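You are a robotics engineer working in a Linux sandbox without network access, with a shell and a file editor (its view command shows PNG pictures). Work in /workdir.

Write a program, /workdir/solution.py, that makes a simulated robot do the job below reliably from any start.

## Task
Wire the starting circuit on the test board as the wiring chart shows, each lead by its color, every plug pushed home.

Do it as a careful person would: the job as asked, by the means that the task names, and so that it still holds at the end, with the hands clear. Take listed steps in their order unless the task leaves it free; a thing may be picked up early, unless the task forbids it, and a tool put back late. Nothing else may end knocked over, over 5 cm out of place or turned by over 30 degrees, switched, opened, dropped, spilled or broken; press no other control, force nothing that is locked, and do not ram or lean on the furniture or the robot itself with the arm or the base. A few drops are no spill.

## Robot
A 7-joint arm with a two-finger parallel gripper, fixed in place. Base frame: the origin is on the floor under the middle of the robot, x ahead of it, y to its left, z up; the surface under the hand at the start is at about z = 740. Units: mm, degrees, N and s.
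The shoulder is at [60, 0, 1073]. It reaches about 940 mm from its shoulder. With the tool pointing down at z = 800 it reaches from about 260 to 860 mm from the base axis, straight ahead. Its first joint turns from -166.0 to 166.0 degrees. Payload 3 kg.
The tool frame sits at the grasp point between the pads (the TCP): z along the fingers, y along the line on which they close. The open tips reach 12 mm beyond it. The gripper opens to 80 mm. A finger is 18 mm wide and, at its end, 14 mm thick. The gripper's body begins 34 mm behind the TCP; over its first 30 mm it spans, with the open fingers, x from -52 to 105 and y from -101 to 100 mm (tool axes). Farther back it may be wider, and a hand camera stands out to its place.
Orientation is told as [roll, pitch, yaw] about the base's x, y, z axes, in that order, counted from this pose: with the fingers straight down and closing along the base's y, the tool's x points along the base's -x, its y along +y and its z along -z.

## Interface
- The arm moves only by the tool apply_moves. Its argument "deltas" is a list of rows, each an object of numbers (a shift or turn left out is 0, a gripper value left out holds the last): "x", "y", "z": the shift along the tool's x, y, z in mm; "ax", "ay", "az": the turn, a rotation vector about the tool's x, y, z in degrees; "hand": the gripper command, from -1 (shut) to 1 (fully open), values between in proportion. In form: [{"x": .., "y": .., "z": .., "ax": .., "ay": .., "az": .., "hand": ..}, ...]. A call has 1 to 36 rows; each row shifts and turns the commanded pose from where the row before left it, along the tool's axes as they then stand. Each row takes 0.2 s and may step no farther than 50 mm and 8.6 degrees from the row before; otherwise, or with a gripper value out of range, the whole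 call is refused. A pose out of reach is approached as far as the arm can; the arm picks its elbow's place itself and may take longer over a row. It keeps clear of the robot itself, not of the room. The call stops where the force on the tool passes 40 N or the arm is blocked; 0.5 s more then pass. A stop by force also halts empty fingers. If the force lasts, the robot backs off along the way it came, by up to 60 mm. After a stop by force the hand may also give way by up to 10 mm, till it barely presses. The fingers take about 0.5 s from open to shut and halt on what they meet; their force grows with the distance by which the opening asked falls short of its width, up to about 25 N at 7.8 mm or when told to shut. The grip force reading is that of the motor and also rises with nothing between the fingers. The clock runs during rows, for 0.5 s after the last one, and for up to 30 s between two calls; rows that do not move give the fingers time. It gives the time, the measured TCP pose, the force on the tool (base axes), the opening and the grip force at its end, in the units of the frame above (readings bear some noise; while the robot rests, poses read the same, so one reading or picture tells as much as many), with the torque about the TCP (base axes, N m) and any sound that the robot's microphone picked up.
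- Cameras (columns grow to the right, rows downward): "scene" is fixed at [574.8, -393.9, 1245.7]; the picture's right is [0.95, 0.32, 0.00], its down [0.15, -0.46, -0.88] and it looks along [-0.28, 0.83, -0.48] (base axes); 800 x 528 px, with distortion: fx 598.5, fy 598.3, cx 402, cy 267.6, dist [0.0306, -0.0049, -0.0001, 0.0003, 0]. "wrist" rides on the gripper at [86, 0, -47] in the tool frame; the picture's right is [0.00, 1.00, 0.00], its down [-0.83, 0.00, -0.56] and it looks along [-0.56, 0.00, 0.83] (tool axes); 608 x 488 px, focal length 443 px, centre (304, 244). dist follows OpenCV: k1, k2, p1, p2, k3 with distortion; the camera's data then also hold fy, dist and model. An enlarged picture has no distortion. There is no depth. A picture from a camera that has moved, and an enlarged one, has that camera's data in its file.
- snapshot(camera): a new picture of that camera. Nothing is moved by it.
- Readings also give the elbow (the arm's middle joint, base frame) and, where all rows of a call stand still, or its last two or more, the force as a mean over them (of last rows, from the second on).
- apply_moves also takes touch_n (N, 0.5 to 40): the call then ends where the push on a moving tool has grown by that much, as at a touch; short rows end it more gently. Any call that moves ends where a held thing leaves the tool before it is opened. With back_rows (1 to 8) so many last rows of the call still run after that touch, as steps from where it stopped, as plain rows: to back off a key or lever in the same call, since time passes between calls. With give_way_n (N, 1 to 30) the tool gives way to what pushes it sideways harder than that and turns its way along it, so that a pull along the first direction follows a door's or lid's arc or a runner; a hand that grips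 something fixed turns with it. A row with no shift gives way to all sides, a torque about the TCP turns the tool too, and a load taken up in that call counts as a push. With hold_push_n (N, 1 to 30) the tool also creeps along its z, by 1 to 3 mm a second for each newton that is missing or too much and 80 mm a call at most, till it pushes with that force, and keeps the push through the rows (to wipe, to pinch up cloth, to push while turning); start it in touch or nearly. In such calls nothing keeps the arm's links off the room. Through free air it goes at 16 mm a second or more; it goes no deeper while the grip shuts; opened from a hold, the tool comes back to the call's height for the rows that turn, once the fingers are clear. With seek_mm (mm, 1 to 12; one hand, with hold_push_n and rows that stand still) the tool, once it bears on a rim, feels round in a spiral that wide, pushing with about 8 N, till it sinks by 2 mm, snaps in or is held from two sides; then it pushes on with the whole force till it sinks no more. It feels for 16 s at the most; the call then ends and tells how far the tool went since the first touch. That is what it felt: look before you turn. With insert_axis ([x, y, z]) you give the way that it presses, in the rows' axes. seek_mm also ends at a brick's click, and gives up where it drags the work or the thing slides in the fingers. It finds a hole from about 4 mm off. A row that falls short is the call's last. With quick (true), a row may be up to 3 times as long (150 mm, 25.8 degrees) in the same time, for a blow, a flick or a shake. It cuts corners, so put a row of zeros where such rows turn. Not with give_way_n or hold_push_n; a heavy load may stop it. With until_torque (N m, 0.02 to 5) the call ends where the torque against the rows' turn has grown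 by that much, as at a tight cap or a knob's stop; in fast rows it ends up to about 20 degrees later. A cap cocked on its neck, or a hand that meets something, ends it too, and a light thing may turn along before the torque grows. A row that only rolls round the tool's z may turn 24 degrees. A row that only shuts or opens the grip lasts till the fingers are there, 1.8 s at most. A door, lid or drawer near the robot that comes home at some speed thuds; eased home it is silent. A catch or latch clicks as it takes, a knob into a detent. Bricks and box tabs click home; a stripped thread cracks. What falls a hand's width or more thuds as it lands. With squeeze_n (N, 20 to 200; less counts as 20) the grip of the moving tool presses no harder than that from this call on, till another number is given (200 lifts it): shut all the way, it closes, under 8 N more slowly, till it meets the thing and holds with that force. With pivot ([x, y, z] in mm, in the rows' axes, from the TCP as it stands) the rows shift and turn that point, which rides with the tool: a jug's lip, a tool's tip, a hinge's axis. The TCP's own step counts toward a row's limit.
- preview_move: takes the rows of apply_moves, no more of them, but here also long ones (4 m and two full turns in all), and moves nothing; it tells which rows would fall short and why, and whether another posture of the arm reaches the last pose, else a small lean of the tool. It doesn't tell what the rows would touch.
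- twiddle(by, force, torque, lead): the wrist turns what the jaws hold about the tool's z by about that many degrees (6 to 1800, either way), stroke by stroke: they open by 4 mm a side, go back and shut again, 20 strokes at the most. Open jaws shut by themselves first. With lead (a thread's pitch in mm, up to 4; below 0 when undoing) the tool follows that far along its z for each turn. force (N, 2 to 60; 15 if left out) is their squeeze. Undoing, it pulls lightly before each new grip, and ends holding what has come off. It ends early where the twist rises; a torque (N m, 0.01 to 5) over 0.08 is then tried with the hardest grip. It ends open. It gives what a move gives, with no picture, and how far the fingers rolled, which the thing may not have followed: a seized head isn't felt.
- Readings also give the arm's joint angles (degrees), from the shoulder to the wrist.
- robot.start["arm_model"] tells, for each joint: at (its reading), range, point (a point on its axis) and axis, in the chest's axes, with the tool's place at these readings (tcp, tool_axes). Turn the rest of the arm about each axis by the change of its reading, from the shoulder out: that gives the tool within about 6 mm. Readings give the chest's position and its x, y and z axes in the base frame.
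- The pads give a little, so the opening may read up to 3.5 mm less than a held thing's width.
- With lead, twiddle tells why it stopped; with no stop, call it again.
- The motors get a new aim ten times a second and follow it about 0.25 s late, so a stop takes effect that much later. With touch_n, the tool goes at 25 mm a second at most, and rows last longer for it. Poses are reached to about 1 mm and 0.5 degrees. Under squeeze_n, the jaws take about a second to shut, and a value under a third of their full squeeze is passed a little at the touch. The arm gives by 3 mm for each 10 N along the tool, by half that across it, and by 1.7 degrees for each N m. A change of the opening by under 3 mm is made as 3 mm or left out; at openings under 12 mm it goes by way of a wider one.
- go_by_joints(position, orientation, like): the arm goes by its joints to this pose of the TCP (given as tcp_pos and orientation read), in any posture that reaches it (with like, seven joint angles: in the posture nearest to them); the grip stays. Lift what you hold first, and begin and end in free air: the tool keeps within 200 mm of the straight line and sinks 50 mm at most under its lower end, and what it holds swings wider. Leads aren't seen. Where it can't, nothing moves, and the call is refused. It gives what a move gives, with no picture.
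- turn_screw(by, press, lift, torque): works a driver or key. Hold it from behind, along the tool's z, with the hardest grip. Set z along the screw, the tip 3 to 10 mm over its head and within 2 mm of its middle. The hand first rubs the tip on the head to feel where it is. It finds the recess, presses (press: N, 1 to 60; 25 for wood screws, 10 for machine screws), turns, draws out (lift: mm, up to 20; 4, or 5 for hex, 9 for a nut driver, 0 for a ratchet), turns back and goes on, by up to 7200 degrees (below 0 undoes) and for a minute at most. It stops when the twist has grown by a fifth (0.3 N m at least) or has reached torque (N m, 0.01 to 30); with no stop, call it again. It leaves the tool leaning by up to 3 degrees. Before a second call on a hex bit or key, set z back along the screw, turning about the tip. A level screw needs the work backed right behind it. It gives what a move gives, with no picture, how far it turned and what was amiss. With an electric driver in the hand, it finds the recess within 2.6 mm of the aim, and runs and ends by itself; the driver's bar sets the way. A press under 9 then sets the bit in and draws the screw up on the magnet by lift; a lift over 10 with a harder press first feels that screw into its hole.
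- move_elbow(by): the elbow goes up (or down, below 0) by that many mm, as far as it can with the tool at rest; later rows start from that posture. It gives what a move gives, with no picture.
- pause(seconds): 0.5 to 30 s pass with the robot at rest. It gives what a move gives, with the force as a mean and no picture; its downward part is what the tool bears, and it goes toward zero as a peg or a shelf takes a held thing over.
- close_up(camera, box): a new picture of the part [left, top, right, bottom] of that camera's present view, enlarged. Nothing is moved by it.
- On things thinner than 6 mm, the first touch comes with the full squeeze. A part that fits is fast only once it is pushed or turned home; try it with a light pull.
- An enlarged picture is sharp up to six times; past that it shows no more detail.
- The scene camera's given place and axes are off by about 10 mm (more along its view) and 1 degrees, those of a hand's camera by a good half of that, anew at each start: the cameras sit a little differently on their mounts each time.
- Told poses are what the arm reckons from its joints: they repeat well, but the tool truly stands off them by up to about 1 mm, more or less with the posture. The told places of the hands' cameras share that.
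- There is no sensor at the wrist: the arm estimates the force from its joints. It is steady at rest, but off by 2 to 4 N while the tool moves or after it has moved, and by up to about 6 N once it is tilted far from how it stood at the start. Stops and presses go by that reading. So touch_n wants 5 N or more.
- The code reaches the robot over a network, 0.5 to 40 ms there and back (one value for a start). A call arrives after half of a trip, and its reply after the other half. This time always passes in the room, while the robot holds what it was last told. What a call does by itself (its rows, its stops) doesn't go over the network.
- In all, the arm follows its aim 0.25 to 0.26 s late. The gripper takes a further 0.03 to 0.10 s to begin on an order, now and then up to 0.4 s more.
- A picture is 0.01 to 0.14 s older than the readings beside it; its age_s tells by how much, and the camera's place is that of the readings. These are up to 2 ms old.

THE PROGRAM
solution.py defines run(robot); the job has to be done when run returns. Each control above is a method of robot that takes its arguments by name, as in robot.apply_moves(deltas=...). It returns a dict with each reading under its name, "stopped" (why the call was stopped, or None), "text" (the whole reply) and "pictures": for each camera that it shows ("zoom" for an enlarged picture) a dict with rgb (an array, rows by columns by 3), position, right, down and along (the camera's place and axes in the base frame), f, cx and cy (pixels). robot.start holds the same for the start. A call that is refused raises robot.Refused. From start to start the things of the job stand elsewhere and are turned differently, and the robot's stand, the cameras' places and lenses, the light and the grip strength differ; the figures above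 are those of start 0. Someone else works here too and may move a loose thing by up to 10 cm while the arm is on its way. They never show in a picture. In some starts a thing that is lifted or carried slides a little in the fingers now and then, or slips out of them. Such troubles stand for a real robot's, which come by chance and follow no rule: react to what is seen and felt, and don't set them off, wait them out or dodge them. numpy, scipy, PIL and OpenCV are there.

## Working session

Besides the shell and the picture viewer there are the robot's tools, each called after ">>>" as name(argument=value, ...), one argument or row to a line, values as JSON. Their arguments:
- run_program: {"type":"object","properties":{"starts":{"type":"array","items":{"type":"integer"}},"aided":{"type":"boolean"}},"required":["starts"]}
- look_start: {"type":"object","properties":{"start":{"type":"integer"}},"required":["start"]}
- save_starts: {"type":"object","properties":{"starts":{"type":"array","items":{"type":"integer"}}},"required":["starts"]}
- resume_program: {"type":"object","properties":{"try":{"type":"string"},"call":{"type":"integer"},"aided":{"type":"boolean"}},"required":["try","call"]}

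Start 0 reads:
t: 0.0
tcp_pos: [380.8, 360.4, 1096.5]
orientation: [0.0, 0.0, 0.0]
force: [0.0, 0.0, 0.0]
moment: [0.0, 0.0, 0.0]
grip_width: 80.1
grip_force: 0.1
joint angles: [48.3, -12.3, 0.0, 128.5, 0.0, 63.8, 48.3]
elbow: [69.1, 10.0, 1398.9]
chest position: [-0.0, 0.0, 1073.1]
chest axes: [[1.0, 0.0, 0.0], [0.0, 1.0, 0.0], [0.0, 0.0, 1.0]]
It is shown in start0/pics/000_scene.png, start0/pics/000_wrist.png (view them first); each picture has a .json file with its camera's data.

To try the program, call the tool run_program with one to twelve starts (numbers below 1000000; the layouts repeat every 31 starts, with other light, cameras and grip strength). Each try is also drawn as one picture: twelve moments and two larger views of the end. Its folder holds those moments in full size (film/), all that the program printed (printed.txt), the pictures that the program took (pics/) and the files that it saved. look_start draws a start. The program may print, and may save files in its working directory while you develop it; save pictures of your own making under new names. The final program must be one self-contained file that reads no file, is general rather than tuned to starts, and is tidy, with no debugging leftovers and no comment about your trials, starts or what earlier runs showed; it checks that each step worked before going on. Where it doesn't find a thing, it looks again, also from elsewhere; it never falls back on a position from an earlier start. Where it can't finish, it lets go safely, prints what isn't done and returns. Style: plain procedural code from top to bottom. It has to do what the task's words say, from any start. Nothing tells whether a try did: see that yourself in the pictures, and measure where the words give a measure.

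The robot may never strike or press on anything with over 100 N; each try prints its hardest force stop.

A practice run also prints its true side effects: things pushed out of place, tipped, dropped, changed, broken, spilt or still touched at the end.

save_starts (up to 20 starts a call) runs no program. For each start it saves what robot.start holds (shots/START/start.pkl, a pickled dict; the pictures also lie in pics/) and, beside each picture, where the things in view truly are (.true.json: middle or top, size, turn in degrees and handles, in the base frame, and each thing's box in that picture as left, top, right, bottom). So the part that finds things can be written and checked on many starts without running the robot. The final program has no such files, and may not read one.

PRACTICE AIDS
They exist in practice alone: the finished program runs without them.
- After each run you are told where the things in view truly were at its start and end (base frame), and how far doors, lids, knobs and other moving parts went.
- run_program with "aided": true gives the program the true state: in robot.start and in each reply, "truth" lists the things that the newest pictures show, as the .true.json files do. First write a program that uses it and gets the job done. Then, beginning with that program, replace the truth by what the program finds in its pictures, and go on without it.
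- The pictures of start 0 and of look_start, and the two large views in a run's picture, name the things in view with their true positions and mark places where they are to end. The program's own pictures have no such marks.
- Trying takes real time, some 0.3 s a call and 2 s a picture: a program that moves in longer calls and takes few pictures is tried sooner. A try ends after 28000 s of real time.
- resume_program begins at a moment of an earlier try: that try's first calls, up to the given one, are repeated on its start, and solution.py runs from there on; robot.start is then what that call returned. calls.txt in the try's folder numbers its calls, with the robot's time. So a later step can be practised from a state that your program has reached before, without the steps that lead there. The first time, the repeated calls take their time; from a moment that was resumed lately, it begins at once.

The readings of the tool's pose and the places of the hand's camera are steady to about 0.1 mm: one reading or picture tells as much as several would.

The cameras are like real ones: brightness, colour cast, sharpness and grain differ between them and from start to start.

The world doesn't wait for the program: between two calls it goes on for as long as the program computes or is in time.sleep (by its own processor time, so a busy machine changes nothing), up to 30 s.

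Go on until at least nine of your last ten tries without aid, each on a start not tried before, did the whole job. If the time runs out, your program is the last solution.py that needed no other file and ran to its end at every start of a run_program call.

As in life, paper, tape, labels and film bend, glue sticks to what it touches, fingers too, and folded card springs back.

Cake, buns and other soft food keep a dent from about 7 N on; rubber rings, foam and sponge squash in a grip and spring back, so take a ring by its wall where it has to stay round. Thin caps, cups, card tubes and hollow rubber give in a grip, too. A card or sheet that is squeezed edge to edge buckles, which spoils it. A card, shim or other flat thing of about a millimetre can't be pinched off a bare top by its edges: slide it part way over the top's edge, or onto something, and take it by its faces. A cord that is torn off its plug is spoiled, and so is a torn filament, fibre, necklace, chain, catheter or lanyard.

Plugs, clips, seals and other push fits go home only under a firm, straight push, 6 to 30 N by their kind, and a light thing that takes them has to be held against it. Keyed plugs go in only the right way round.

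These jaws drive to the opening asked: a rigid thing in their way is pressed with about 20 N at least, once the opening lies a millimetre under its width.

```bash
cd /workdir; ls -laR . | head -50; cat start0/pics/*.json; nproc; python3 -V
```

```text
.:
total 16
drwxr-xr-x  4 agent agent 4096 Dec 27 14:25 .
drwxr-xr-x 22 root  root  4096 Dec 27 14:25 ..
drwxr-xr-x  2 agent agent 4096 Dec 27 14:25 pics
drwxr-xr-x  3 agent agent 4096 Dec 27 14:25 start0

./pics:
total 8
drwxr-xr-x 2 agent agent 4096 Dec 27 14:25 .
drwxr-xr-x 4 agent agent 4096 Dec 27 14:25 ..

./start0:
total 12
drwxr-xr-x 3 agent agent 4096 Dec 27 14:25 .
drwxr-xr-x 4 agent agent 4096 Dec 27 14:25 ..
drwxr-xr-x 2 agent agent 4096 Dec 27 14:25 pics

./start0/pics:
total 1044
drwxr-xr-x 2 agent agent   4096 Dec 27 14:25 .
drwxr-xr-x 3 agent agent   4096 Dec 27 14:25 ..
-rw-r--r-- 1 agent agent    273 Jan  1  1970 000_scene.json
-rw-r--r-- 1 agent agent 616903 Jan  1  1970 000_scene.png
-rw-r--r-- 1 agent agent    194 Jan  1  1970 000_wrist.json
-rw-r--r-- 1 agent agent 433855 Jan  1  1970 000_wrist.png
{"position": [574.8, -393.9, 1245.7], "right": [0.947, 0.3211, 0.0], "down": [0.155, -0.4571, -0.8758], "along": [-0.2813, 0.8294, -0.4826], "f": 598.5, "cx": 402.0, "cy": 267.6, "fy": 598.3, "dist": [0.0306, -0.0049, -0.0001, 0.0003, 0], "model": "radial", "age_s": 0.133}{"position": [295.5, 360.2, 1143.1], "right": [0.0011, 1.0, 0.0004], "down": [0.8265, -0.0012, 0.5629], "along": [0.5629, -0.0003, -0.8265], "f": 443.4, "cx": 304.0, "cy": 244.0, "age_s": 0.107}2
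Python 3.13.15
```

View /workdir/start0/pics/000_scene.png

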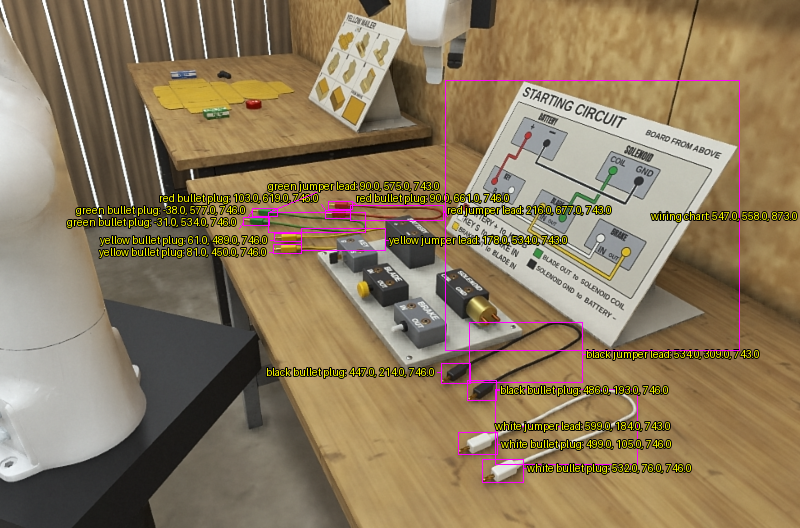

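View /workdir/start0/pics/000_wrist.png

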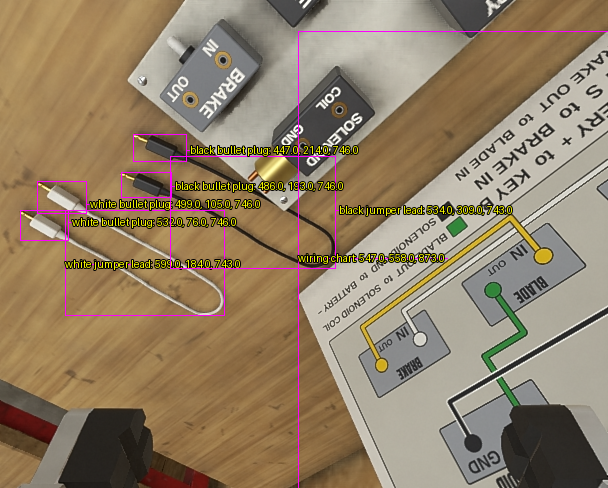

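>>> save_starts(
  starts=[0,1,2,3,4,5,6,7,8,9,10,11,12,13,14,15,16,17,18,19],
)

```text
shots/0: start.pkl, pics/000_scene.true.json, pics/000_wrist.true.json
shots/1: start.pkl, pics/000_scene.true.json, pics/000_wrist.true.json
shots/2: start.pkl, pics/000_scene.true.json, pics/000_wrist.true.json
shots/3: start.pkl, pics/000_scene.true.json, pics/000_wrist.true.json
shots/4: start.pkl, pics/000_scene.true.json, pics/000_wrist.true.json
shots/5: start.pkl, pics/000_scene.true.json, pics/000_wrist.true.json
shots/6: start.pkl, pics/000_scene.true.json, pics/000_wrist.true.json
shots/7: start.pkl, pics/000_scene.true.json, pics/000_wrist.true.json
shots/8: start.pkl, pics/000_scene.true.json, pics/000_wrist.true.json
shots/9: start.pkl, pics/000_scene.true.json, pics/000_wrist.true.json
shots/10: start.pkl, pics/000_scene.true.json, pics/000_wrist.true.json
shots/11: start.pkl, pics/000_scene.true.json, pics/000_wrist.true.json
shots/12: start.pkl, pics/000_scene.true.json, pics/000_wrist.true.json
shots/13: start.pkl, pics/000_scene.true.json, pics/000_wrist.true.json
shots/14: start.pkl, pics/000_scene.true.json, pics/000_wrist.true.json
shots/15: start.pkl, pics/000_scene.true.json, pics/000_wrist.true.json
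shots/16: start.pkl, pics/000_scene.true.json, pics/000_wrist.true.json
shots/17: start.pkl, pics/000_scene.true.json, pics/000_wrist.true.json
shots/18: start.pkl, pics/000_scene.true.json, pics/000_wrist.true.json
shots/19: start.pkl, pics/000_scene.true.json, pics/000_wrist.true.json
```

```bash
cd /workdir; ls -R shots | head -40; cat shots/0/pics/*scene.true.json; pip list 2>/dev/null; free -g; which gcc g++ tesseract; fc-list | head
```

```text
shots:
0
1
10
11
12
13
14
15
16
17
18
19
2
3
4
5
6
7
8
9

shots/0:
pics
start.pkl

shots/0/pics:
000_scene.json
000_scene.png
000_scene.true.json
000_wrist.json
000_wrist.png
000_wrist.true.json

shots/1:
pics
start.pkl

shots/1/pics:
000_scene.json
{"time_s": 0.0, "things": [{"name": "red jumper lead", "centre": [216.0, 677.0, 743.0], "corners": [[129.0, 627.0, 746.0], [299.0, 685.0, 742.0], [285.0, 718.0, 742.0], [116.0, 669.0, 746.0]], "top_z": 746.0, "box": [350, 205, 443, 220]}, {"name": "red bullet plug", "centre": [90.0, 661.0, 746.0], "size": [12.0, 12.0, 41.0], "yaw": -73.0, "tilt": 90, "foot_top_z": [740.0, 752.0], "box": [328, 201, 352, 209]}, {"name": "red bullet plug", "centre": [103.0, 619.0, 746.0], "size": [12.0, 12.0, 41.0], "yaw": -73.0, "tilt": 90, "foot_top_z": [740.0, 752.0], "box": [325, 210, 350, 218]}, {"name": "white jumper lead", "centre": [599.0, 184.0, 743.0], "corners": [[517.0, 125.0, 746.0], [550.0, 96.0, 746.0], [667.0, 234.0, 742.0], [641.0, 255.0, 742.0]], "top_z": 746.0, "box": [495, 389, 637, 464]}, {"name": "white bullet plug", "centre": [499.0, 105.0, 746.0], "size": [12.0, 12.0, 41.0], "yaw": -42.0, "tilt": 90, "foot_top_z": [740.0, 752.0], "box": [458, 432, 497, 454]}, {"name": "white bullet plug", "centre": [532.0, 76.0, 746.0], "size": [12.0, 12.0, 41.0], "yaw": -42.0, "tilt": 90,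 "foot_top_z": [740.0, 752.0], "box": [482, 459, 523, 482]}, {"name": "yellow jumper lead", "centre": [178.0, 534.0, 743.0], "corners": [[105.0, 463.0, 746.0], [252.0, 563.0, 742.0], [227.0, 597.0, 742.0], [85.0, 502.0, 746.0]], "top_z": 746.0, "box": [301, 228, 385, 250]}, {"name": "yellow bullet plug", "centre": [61.0, 489.0, 746.0], "size": [12.0, 12.0, 41.0], "yaw": -63.0, "tilt": 90, "foot_top_z": [740.0, 752.0], "box": [274, 233, 301, 241]}, {"name": "yellow bullet plug", "centre": [81.0, 450.0, 746.0], "size": [12.0, 12.0, 41.0], "yaw": -63.0, "tilt": 90, "foot_top_z": [740.0, 752.0], "box": [273, 244, 301, 253]}, {"name": "green jumper lead", "centre": [90.0, 575.0, 743.0], "corners": [[-3.0, 538.0, 746.0], [174.0, 571.0, 742.0], [167.0, 604.0, 742.0], [-10.0, 581.0, 746.0]], "top_z": 746.0, "box": [268, 212, 365, 232]}, {"name": "green bullet plug", "centre": [-38.0, 577.0, 746.0], "size": [12.0, 12.0, 41.0], "yaw": -81.0, "tilt": 90, "foot_top_z": [740.0, 752.0], "box": [252, 208, 277, 216]}, {"name": "green bullet plug", "centre": [-31.0, 534.0, 746.0], "size": [12.0, 12.0, 41.0], "yaw": -81.0, "tilt": 90, "foot_top_z": [740.0, 752.0], "box": [243, 217, 269, 225]}, {"name": "black jumper lead", "centre": [534.0, 309.0, 743.0], "corners": [[461.0, 238.0, 746.0], [499.0, 217.0, 746.0], [595.0, 365.0, 742.0], [564.0, 385.0, 742.0]], "top_z": 746.0, "box": [469, 322, 582, 382]}, {"name": "black bullet plug", "centre": [447.0, 214.0, 746.0], "size": [12.0, 12.0, 41.0], "yaw": -28.0, "tilt": 90, "foot_top_z": [740.0, 752.0], "box": [441, 363, 470, 383]}, {"name": "black bullet plug", "centre": [486.0, 193.0, 746.0], "size": [12.0, 12.0, 41.0], "yaw": -28.0, "tilt": 90, "foot_top_z": [740.0, 752.0], "box": [467, 380, 496, 400]}, {"name": "wiring chart", "centre": [547.0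, 558.0, 873.0], "size": [420.0, 193.0, 265.0], "yaw": -43.0, "tilt": 0, "foot_top_z": [740.0, 1005.0], "box": [445, 80, 739, 350]}]}               total        used        free      shared  buff/cache   available
Mem:               3           0           3           0           0           3
Swap:              0           0           0which: no gcc in (/usr/local/sbin:/usr/local/bin:/usr/sbin:/usr/bin:/sbin:/bin)
which: no g++ in (/usr/local/sbin:/usr/local/bin:/usr/sbin:/usr/bin:/sbin:/bin)
which: no tesseract in (/usr/local/sbin:/usr/local/bin:/usr/sbin:/usr/bin:/sbin:/bin)
bash: fc-list: command not found
```

>>> save_starts(
  starts=[20,21,22,23,24,25,26,27,28,29,30,31,32,33],
)

```text
shots/20: start.pkl, pics/000_scene.true.json, pics/000_wrist.true.json
shots/21: start.pkl, pics/000_scene.true.json, pics/000_wrist.true.json
shots/22: start.pkl, pics/000_scene.true.json, pics/000_wrist.true.json
shots/23: start.pkl, pics/000_scene.true.json, pics/000_wrist.true.json
shots/24: start.pkl, pics/000_scene.true.json, pics/000_wrist.true.json
shots/25: start.pkl, pics/000_scene.true.json, pics/000_wrist.true.json
shots/26: start.pkl, pics/000_scene.true.json, pics/000_wrist.true.json
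shots/27: start.pkl, pics/000_scene.true.json, pics/000_wrist.true.json
shots/28: start.pkl, pics/000_scene.true.json, pics/000_wrist.true.json
shots/29: start.pkl, pics/000_scene.true.json, pics/000_wrist.true.json
shots/30: start.pkl, pics/000_scene.true.json, pics/000_wrist.true.json
shots/31: start.pkl, pics/000_scene.true.json, pics/000_wrist.true.json
shots/32: start.pkl, pics/000_scene.true.json, pics/000_wrist.true.json
shots/33: start.pkl, pics/000_scene.true.json, pics/000_wrist.true.json
```

View /workdir/tmp/m1.png

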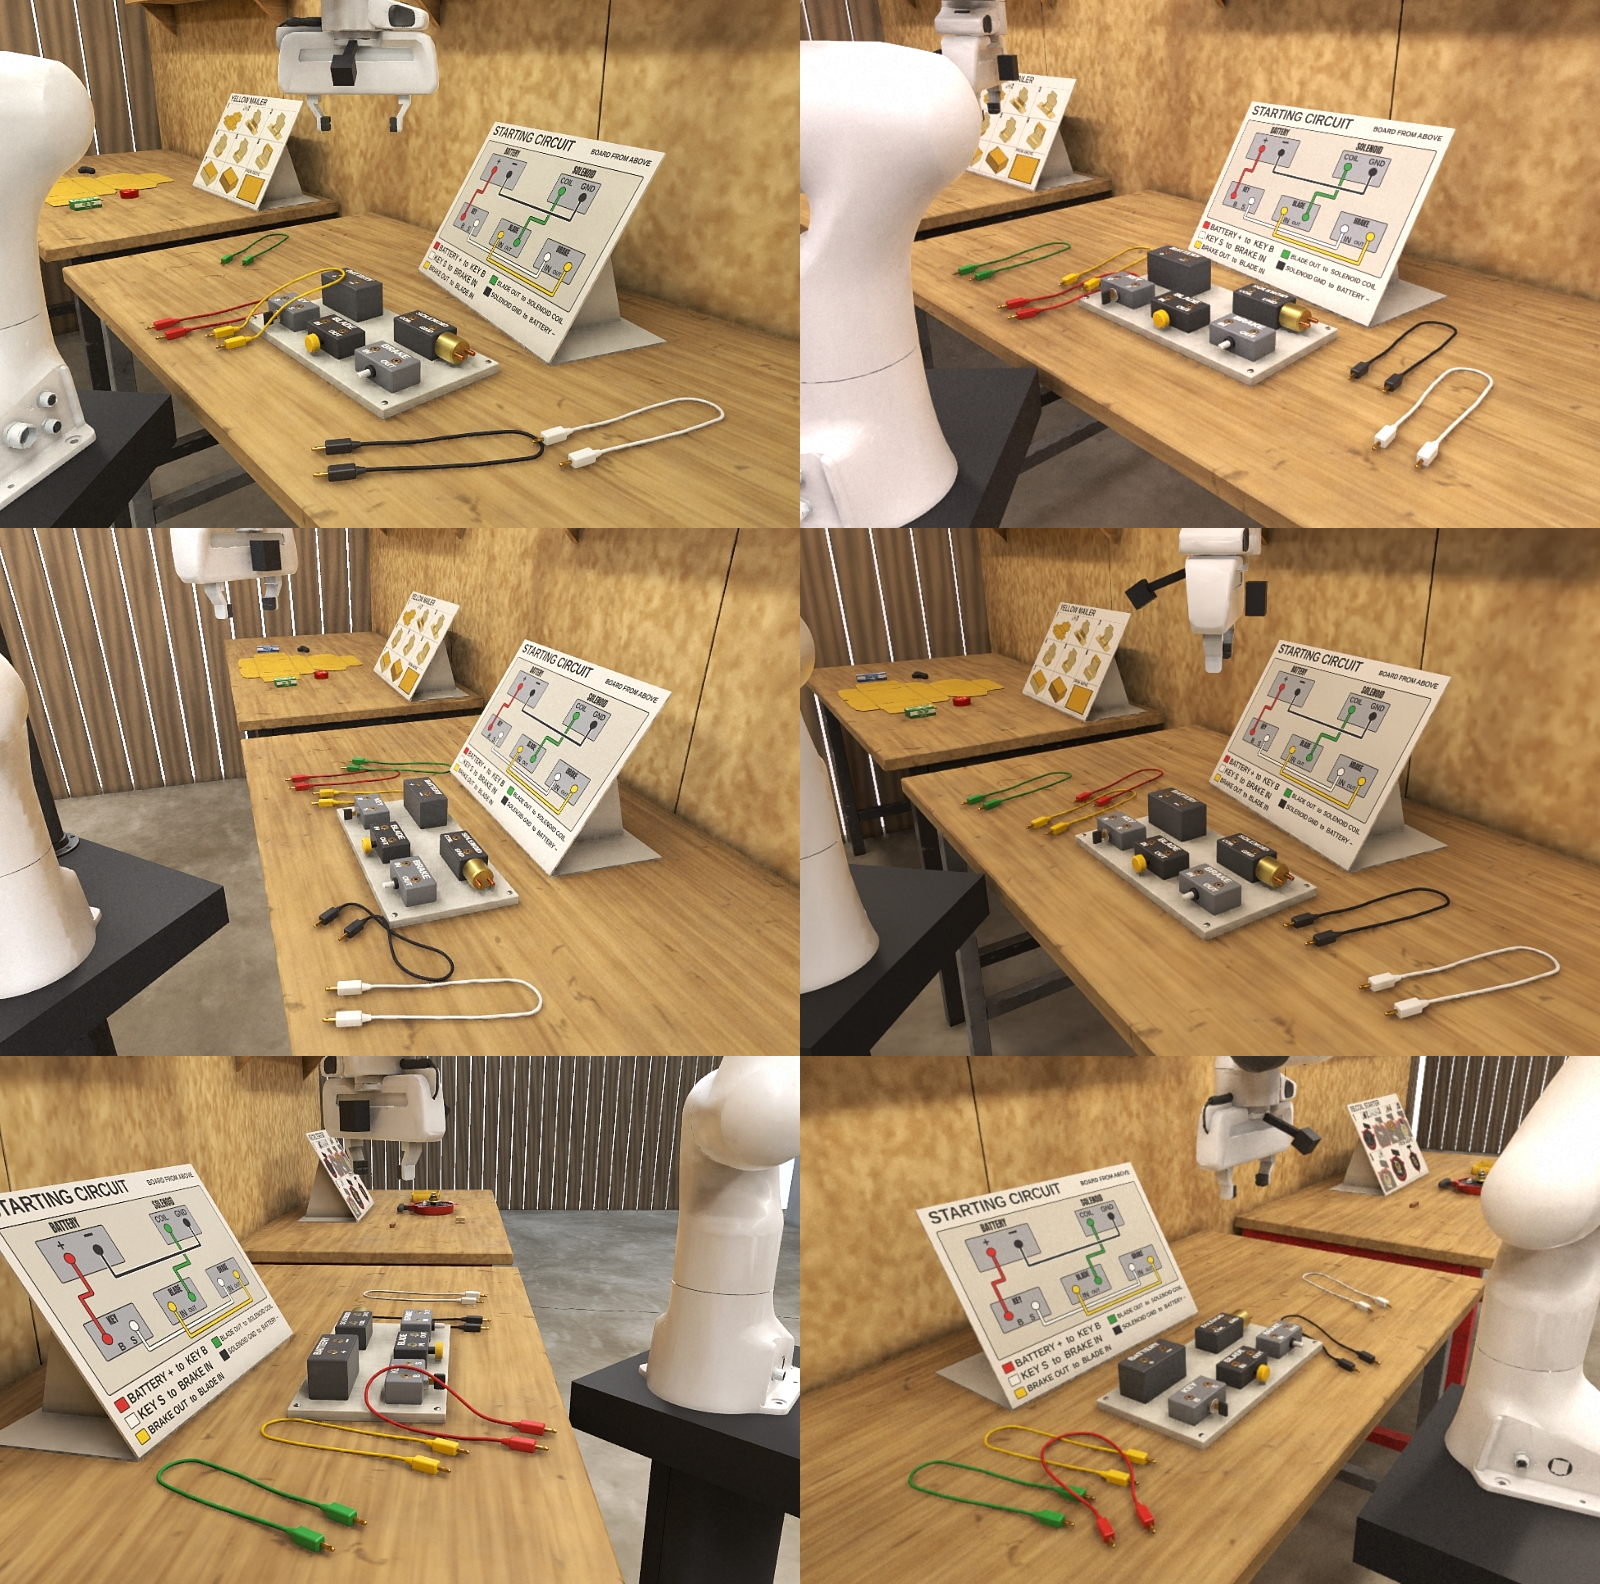

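```bash
cd /workdir; python3 -c "
from tools import *
montage([cv2.imread(f'shots/{i}/pics/000_scene.png') for i in range(7,19)],3,'tmp/m1.png',w=660)
montage([cv2.imread(f'shots/{i}/pics/000_scene.png') for i in range(19,31)],3,'tmp/m2.png',w=660)
for i in range(34):
    s=pickle.load(open(f'shots/{i}/start.pkl','rb'))
    t=json.load(open(f'shots/{i}/pics/000_scene.true.json'))['things']
    ch=[x for x in t if 'chart' in x['name']]
    print(i,s['tcp_pos'],s['orientation'],s['pictures']['scene']['position'],[(c['centre'],c['yaw']) for c in ch], sorted(set(x['name'] for x in t if 'lead' not in x['name'] and 'plug' not in x['name'] and 'chart' not in x['name'])))
"
```

```text
0 [380.8, 360.4, 1096.5] [0.0, 0.0, 0.0] [ 574.8 -393.9 1245.7] [([547.0, 558.0, 873.0], -43.0)] []
1 [356.5, -329.4, 1041.2] [0.0, 0.0, -0.1] [-511.5 -480.8 1132.2] [([516.0, -563.0, 873.0], -151.0)] []
2 [36.7, 543.1, 1013.4] [0.0, 0.0, 0.0] [ 351.2 -517.1 1155.9] [] []
3 [138.5, 360.6, 1110.5] [-0.1, 0.1, -0.1] [ 708.7 -286.  1201.4] [] []
4 [491.8, 221.0, 1055.1] [-0.1, -0.1, 0.1] [ 586.9 -574.  1181.1] [([620.0, 525.0, 873.0], -54.0)] []
5 [309.9, -334.9, 1013.0] [0.0, 0.0, 0.0] [ 899.   383.2 1093.6] [([558.0, -492.0, 873.0], -144.0)] []
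6 [465.6, -45.0, 1017.6] [0.0, 0.0, 0.0] [ -28.1  766.3 1214.7] [([730.0, 68.0, 873.0], -92.0)] []
7 [397.7, -261.3, 1080.9] [0.1, -0.1, 0.0] [ 361.8  815.3 1078.9] [([723.0, -77.0, 873.0], -100.0)] []
8 [115.6, 445.7, 1033.5] [-0.1, 0.1, 0.0] [ 972.  -289.6 1163.2] [] []
9 [479.2, 74.9, 1049.5] [0.0, 0.0, 0.0] [  71.7  657.6 1182. ] [] []
10 [-19.4, 409.8, 1012.6] [0.0, 0.0, 0.0] [ 596.4 -317.3 1276. ] [] []
11 [294.5, 423.3, 1049.4] [0.0, 0.0, 0.0] [ 531.  -408.3 1201.5] [([615.0, 580.0, 873.0], -44.0)] []
12 [420.4, 228.7, 1048.8] [0.0, 0.0, 0.0] [ -62.2  813.3 1263.2] [([749.0, 46.0, 873.0], -101.0)] []
13 [463.3, -13.0, 1003.4] [0.0, 0.1, -0.1] [ 612.8 -887.3 1283.8] [] []
14 [-17.9, 494.7, 1006.9] [-0.1, -0.1, 0.0] [-515.6  716.2 1164.2] [] []
15 [479.7, 18.0, 1048.5] [0.1, 0.1, 0.0] [ -92.  -661.9 1164. ] [([755.0, -39.0, 873.0], -85.0)] []
16 [322.6, 457.6, 1079.4] [0.0, 0.0, -0.1] [-474.4  390.3 1138.2] [([542.0, 581.0, 873.0], -46.0)] []
17 [161.3, -476.4, 1109.5] [0.0, 0.0, -0.1] [-543.1 -285.1 1222.5] [([475.0, -616.0, 873.0], -138.0)] []
18 [397.4, 103.3, 1100.4] [0.0, 0.0, -0.1] [ 745.5 -455.7 1280.4] [] []
19 [340.0, 345.6, 1080.0] [-0.1, 0.0, 0.1] [-455.8  752.8 1188.2] [([525.0, 577.0, 873.0], -42.0)] []
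20 [-70.2, 446.2, 1057.5] [0.0, 0.0, 0.1] [ 592.4 -366.9 1219.4] [] []
21 [-5.0, 386.3, 1041.2] [-0.1, 0.0, 0.0] [-479.1  586.4 1075.7] [] []
22 [398.0, 277.2, 1054.3] [0.0, 0.0, 0.0] [ 566.9 -504.2 1262.3] [([628.0, 543.0, 873.0], -36.0)] []
23 [399.3, 281.3, 1009.6] [0.0, 0.0, 0.0] [-469.8  347.6 1127.8] [([676.0, 456.0, 873.0], -47.0)] []
24 [178.4, 429.8, 1015.3] [-0.1, 0.0, 0.1] [ 405.9 -465.  1101.5] [] []
25 [518.1, 204.5, 1056.6] [0.0, 0.0, 0.0] [ 642.6 -441.3 1181.1] [([664.0, 456.0, 873.0], -60.0)] []
26 [271.7, 433.0, 1020.6] [0.0, 0.0, 0.0] [-554.3  476.6 1178.2] [([625.0, 432.0, 873.0], -52.0)] []
27 [277.3, 468.2, 1096.4] [0.0, 0.0, 0.0] [-457.6  678.4 1247.2] [([508.0, 618.0, 873.0], -50.0)] []
28 [210.1, 452.4, 1100.5] [0.0, 0.0, -0.1] [-847.9  276.  1136.5] [] []
29 [393.4, 94.1, 1023.3] [0.1, 0.0, 0.2] [ -82.6  474.3 1127. ] [] []
30 [323.1, -303.1, 1071.5] [0.0, 0.0, 0.0] [-443.1 -579.1 1300.5] [([534.0, -523.0, 873.0], -128.0)] []
31 [429.5, 225.8, 1022.8] [0.0, 0.0, 0.0] [ 463.4 -445.1 1191.3] [([547.0, 558.0, 873.0], -43.0)] []
32 [75.4, -399.7, 1053.0] [0.0, 0.0, -0.1] [ 921.4  457.9 1180.7] [] []
33 [177.1, 409.2, 1068.0] [0.0, 0.0, 0.0] [ 390.7 -512.8 1164.6] [] []
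```

View /workdir/tmp/m1.png

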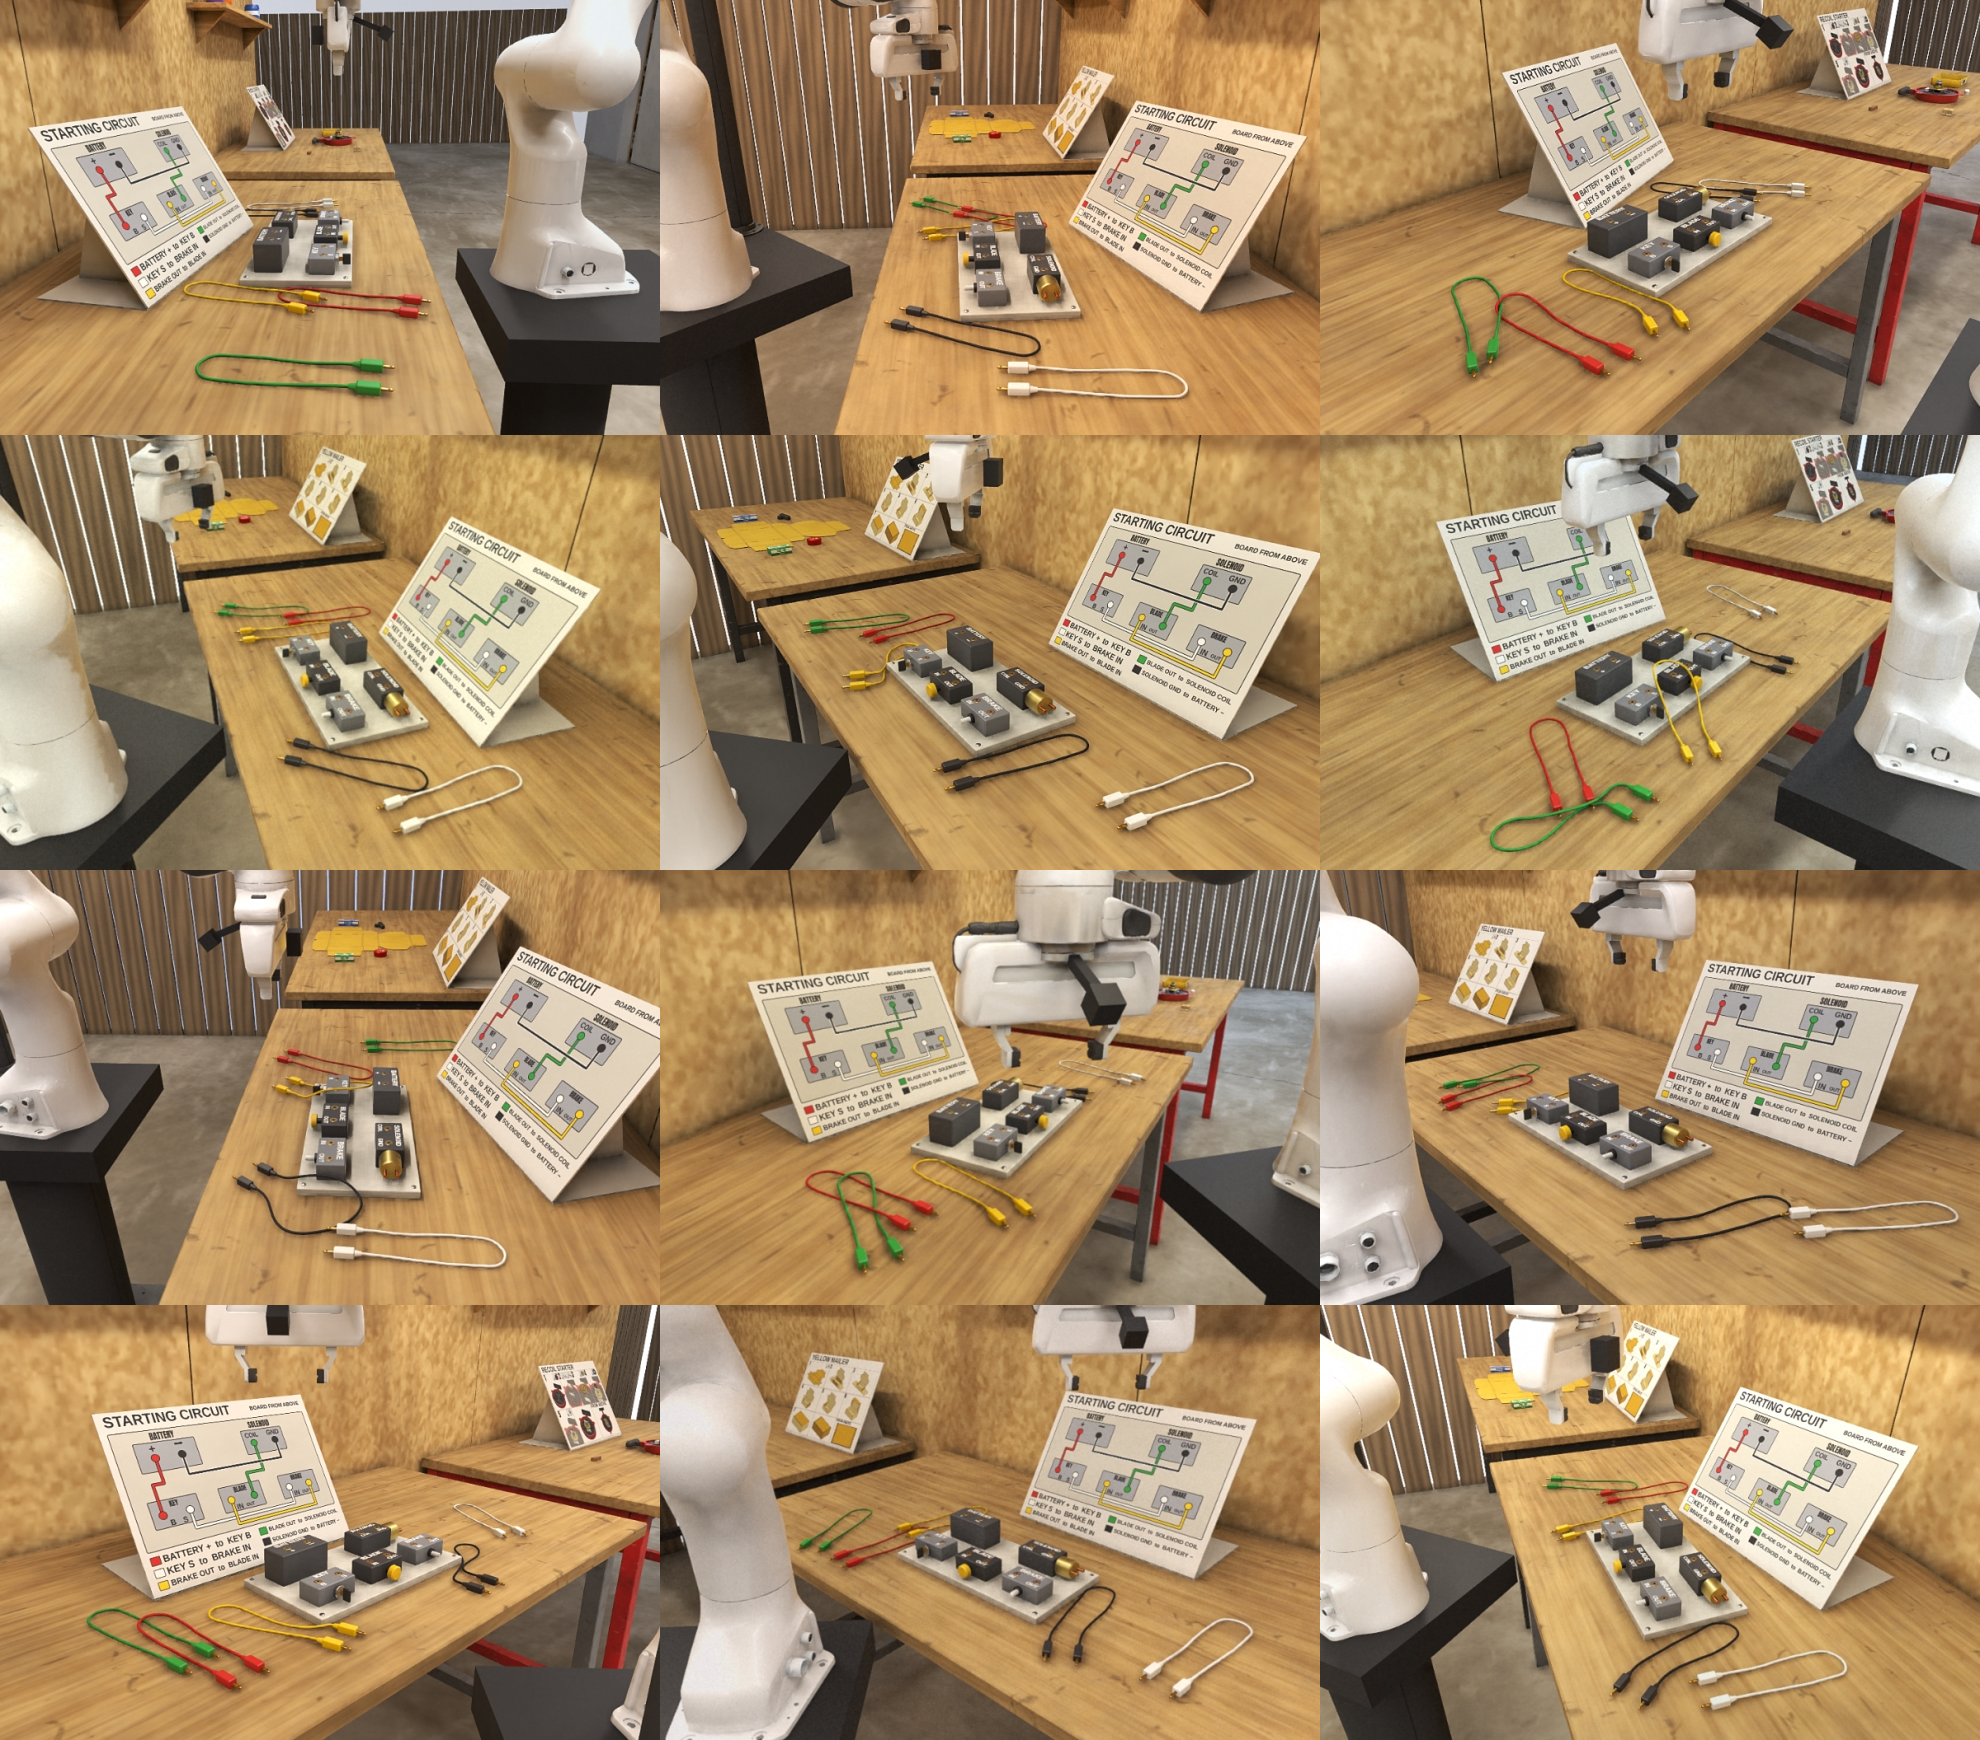

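View /workdir/tmp/m2.png

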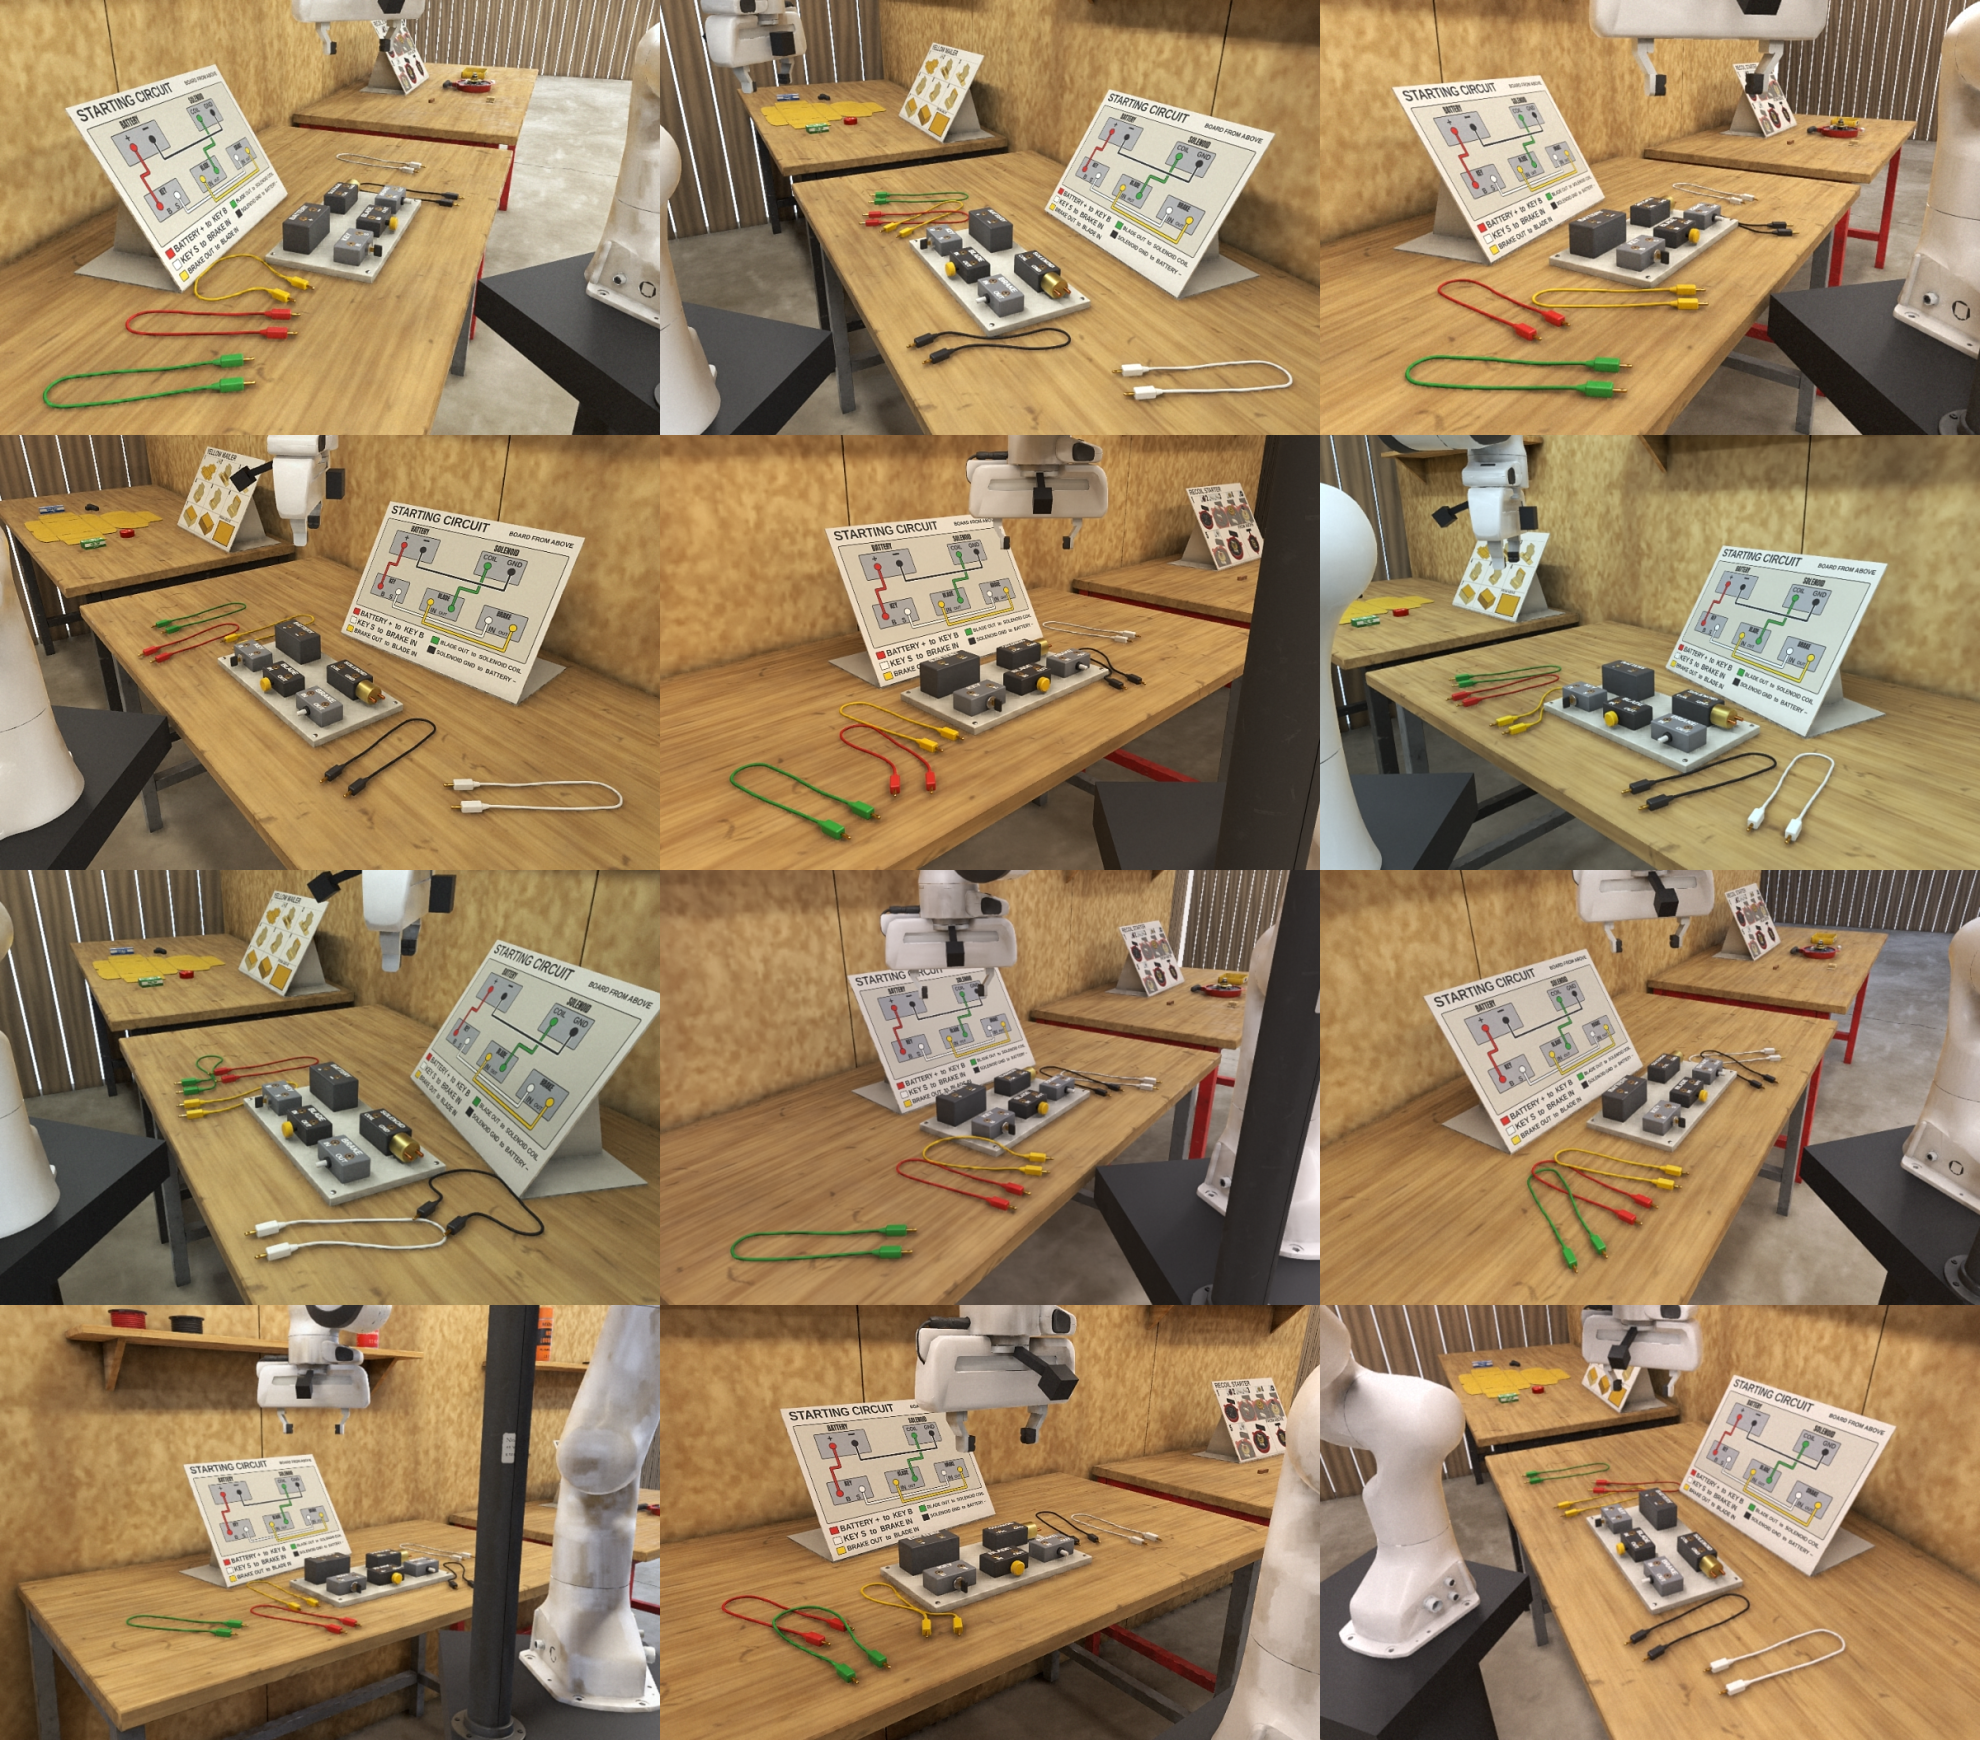

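```bash
cd /workdir
cat > base.py <<'E'
import time
import numpy as np
import cv2
from scipy.spatial.transform import Rotation as Rot

DOWN = np.diag([-1.0, 1.0, -1.0])

def pose_of(r):
    return np.array(r["tcp_pos"], float), Rot.from_euler("xyz", r["orientation"], degrees=True).as_matrix() @ DOWN

def rz(a): return Rot.from_euler("z", a, degrees=True).as_matrix()
def ry(a): return Rot.from_euler("y", a, degrees=True).as_matrix()
def rx(a): return Rot.from_euler("x", a, degrees=True).as_matrix()

def rows_to(p, R, p1, R1, step=40, turn=8, hand=None):
    rv = Rot.from_matrix(R.T @ R1).as_rotvec(degrees=True)
    n = int(max(1, np.ceil(np.linalg.norm(p1 - p) / step), np.ceil(np.linalg.norm(rv) / turn)))
    rows = []
    for i in range(n):
        Ri = R @ Rot.from_rotvec(rv * i / n, degrees=True).as_matrix()
        d = Ri.T @ (p1 - p) / n
        row = dict(zip(("x", "y", "z", "ax", "ay", "az"), map(float, [*d, *(rv / n)])))
        if hand is not None: row["hand"] = hand
        rows.append(row)
    return rows

S = {}
def go(robot, p1, R1, step=40, turn=8, hand=None, **kw):
    p, R = pose_of(S["r"])
    rows = rows_to(p, R, np.array(p1, float), R1, step, turn, hand)
    for i in range(0, len(rows), 36):
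        t0 = time.time()
        S["r"] = robot.apply_moves(deltas=rows[i:i + 36], **kw)
        q, Q = pose_of(S["r"])
        print("go n=%d wall=%.1f t=%.1f" % (len(rows), time.time() - t0, S["r"]["t"]), "err", np.round(q - p1, 1), np.round(Rot.from_matrix(Q @ R1.T).as_rotvec(degrees=True), 1), S["r"]["stopped"], S["r"]["force"], S["r"]["grip_width"], S["r"]["joint angles"])
        if S["r"]["stopped"]: break
    return S["r"]
E
cat > exp.py <<'E'

def run(robot):
    S["r"] = robot.start
    print(robot.start.get("truth"))
    c = np.array([345., 375., 780.])
    for (dx, dy, h, yaw, tilt) in [(0,0,400,47,34),(0,0,260,47,34),(0,80,220,47,34),(0,-80,220,47,34),(0,0,260,47,0),(0,0,260,137,0),(0,0,260,-43,0)]:
        R = rz(yaw) @ ry(tilt) @ DOWN
        look = R @ np.array([-0.56, 0, 0.83])
        cam = c + rz(47) @ np.array([dx, dy, 0]) - look * h
        r = go(robot, cam - R @ np.array([86, 0, -47]), R)
        print(list(r["pictures"].keys()))
        t0 = time.time()
        s = robot.snapshot(camera="wrist")
        print(time.time() - t0, list(s.keys()))
    print(r["text"])
    z = robot.close_up(camera="wrist", box=[200, 150, 400, 310])
    print(z["text"], {k: (v if k != "rgb" else v.shape) for k, v in z["pictures"]["zoom"].items()})
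    z = robot.close_up(camera="scene", box=[300, 0, 600, 300])
    print(z["text"], {k: (v if k != "rgb" else v.shape) for k, v in z["pictures"]["zoom"].items()})
    import os; print(os.getcwd(), os.listdir("."), os.path.exists("/workdir/base.py"))
E
cat base.py exp.py > solution.py
```

```text
(no output)
```

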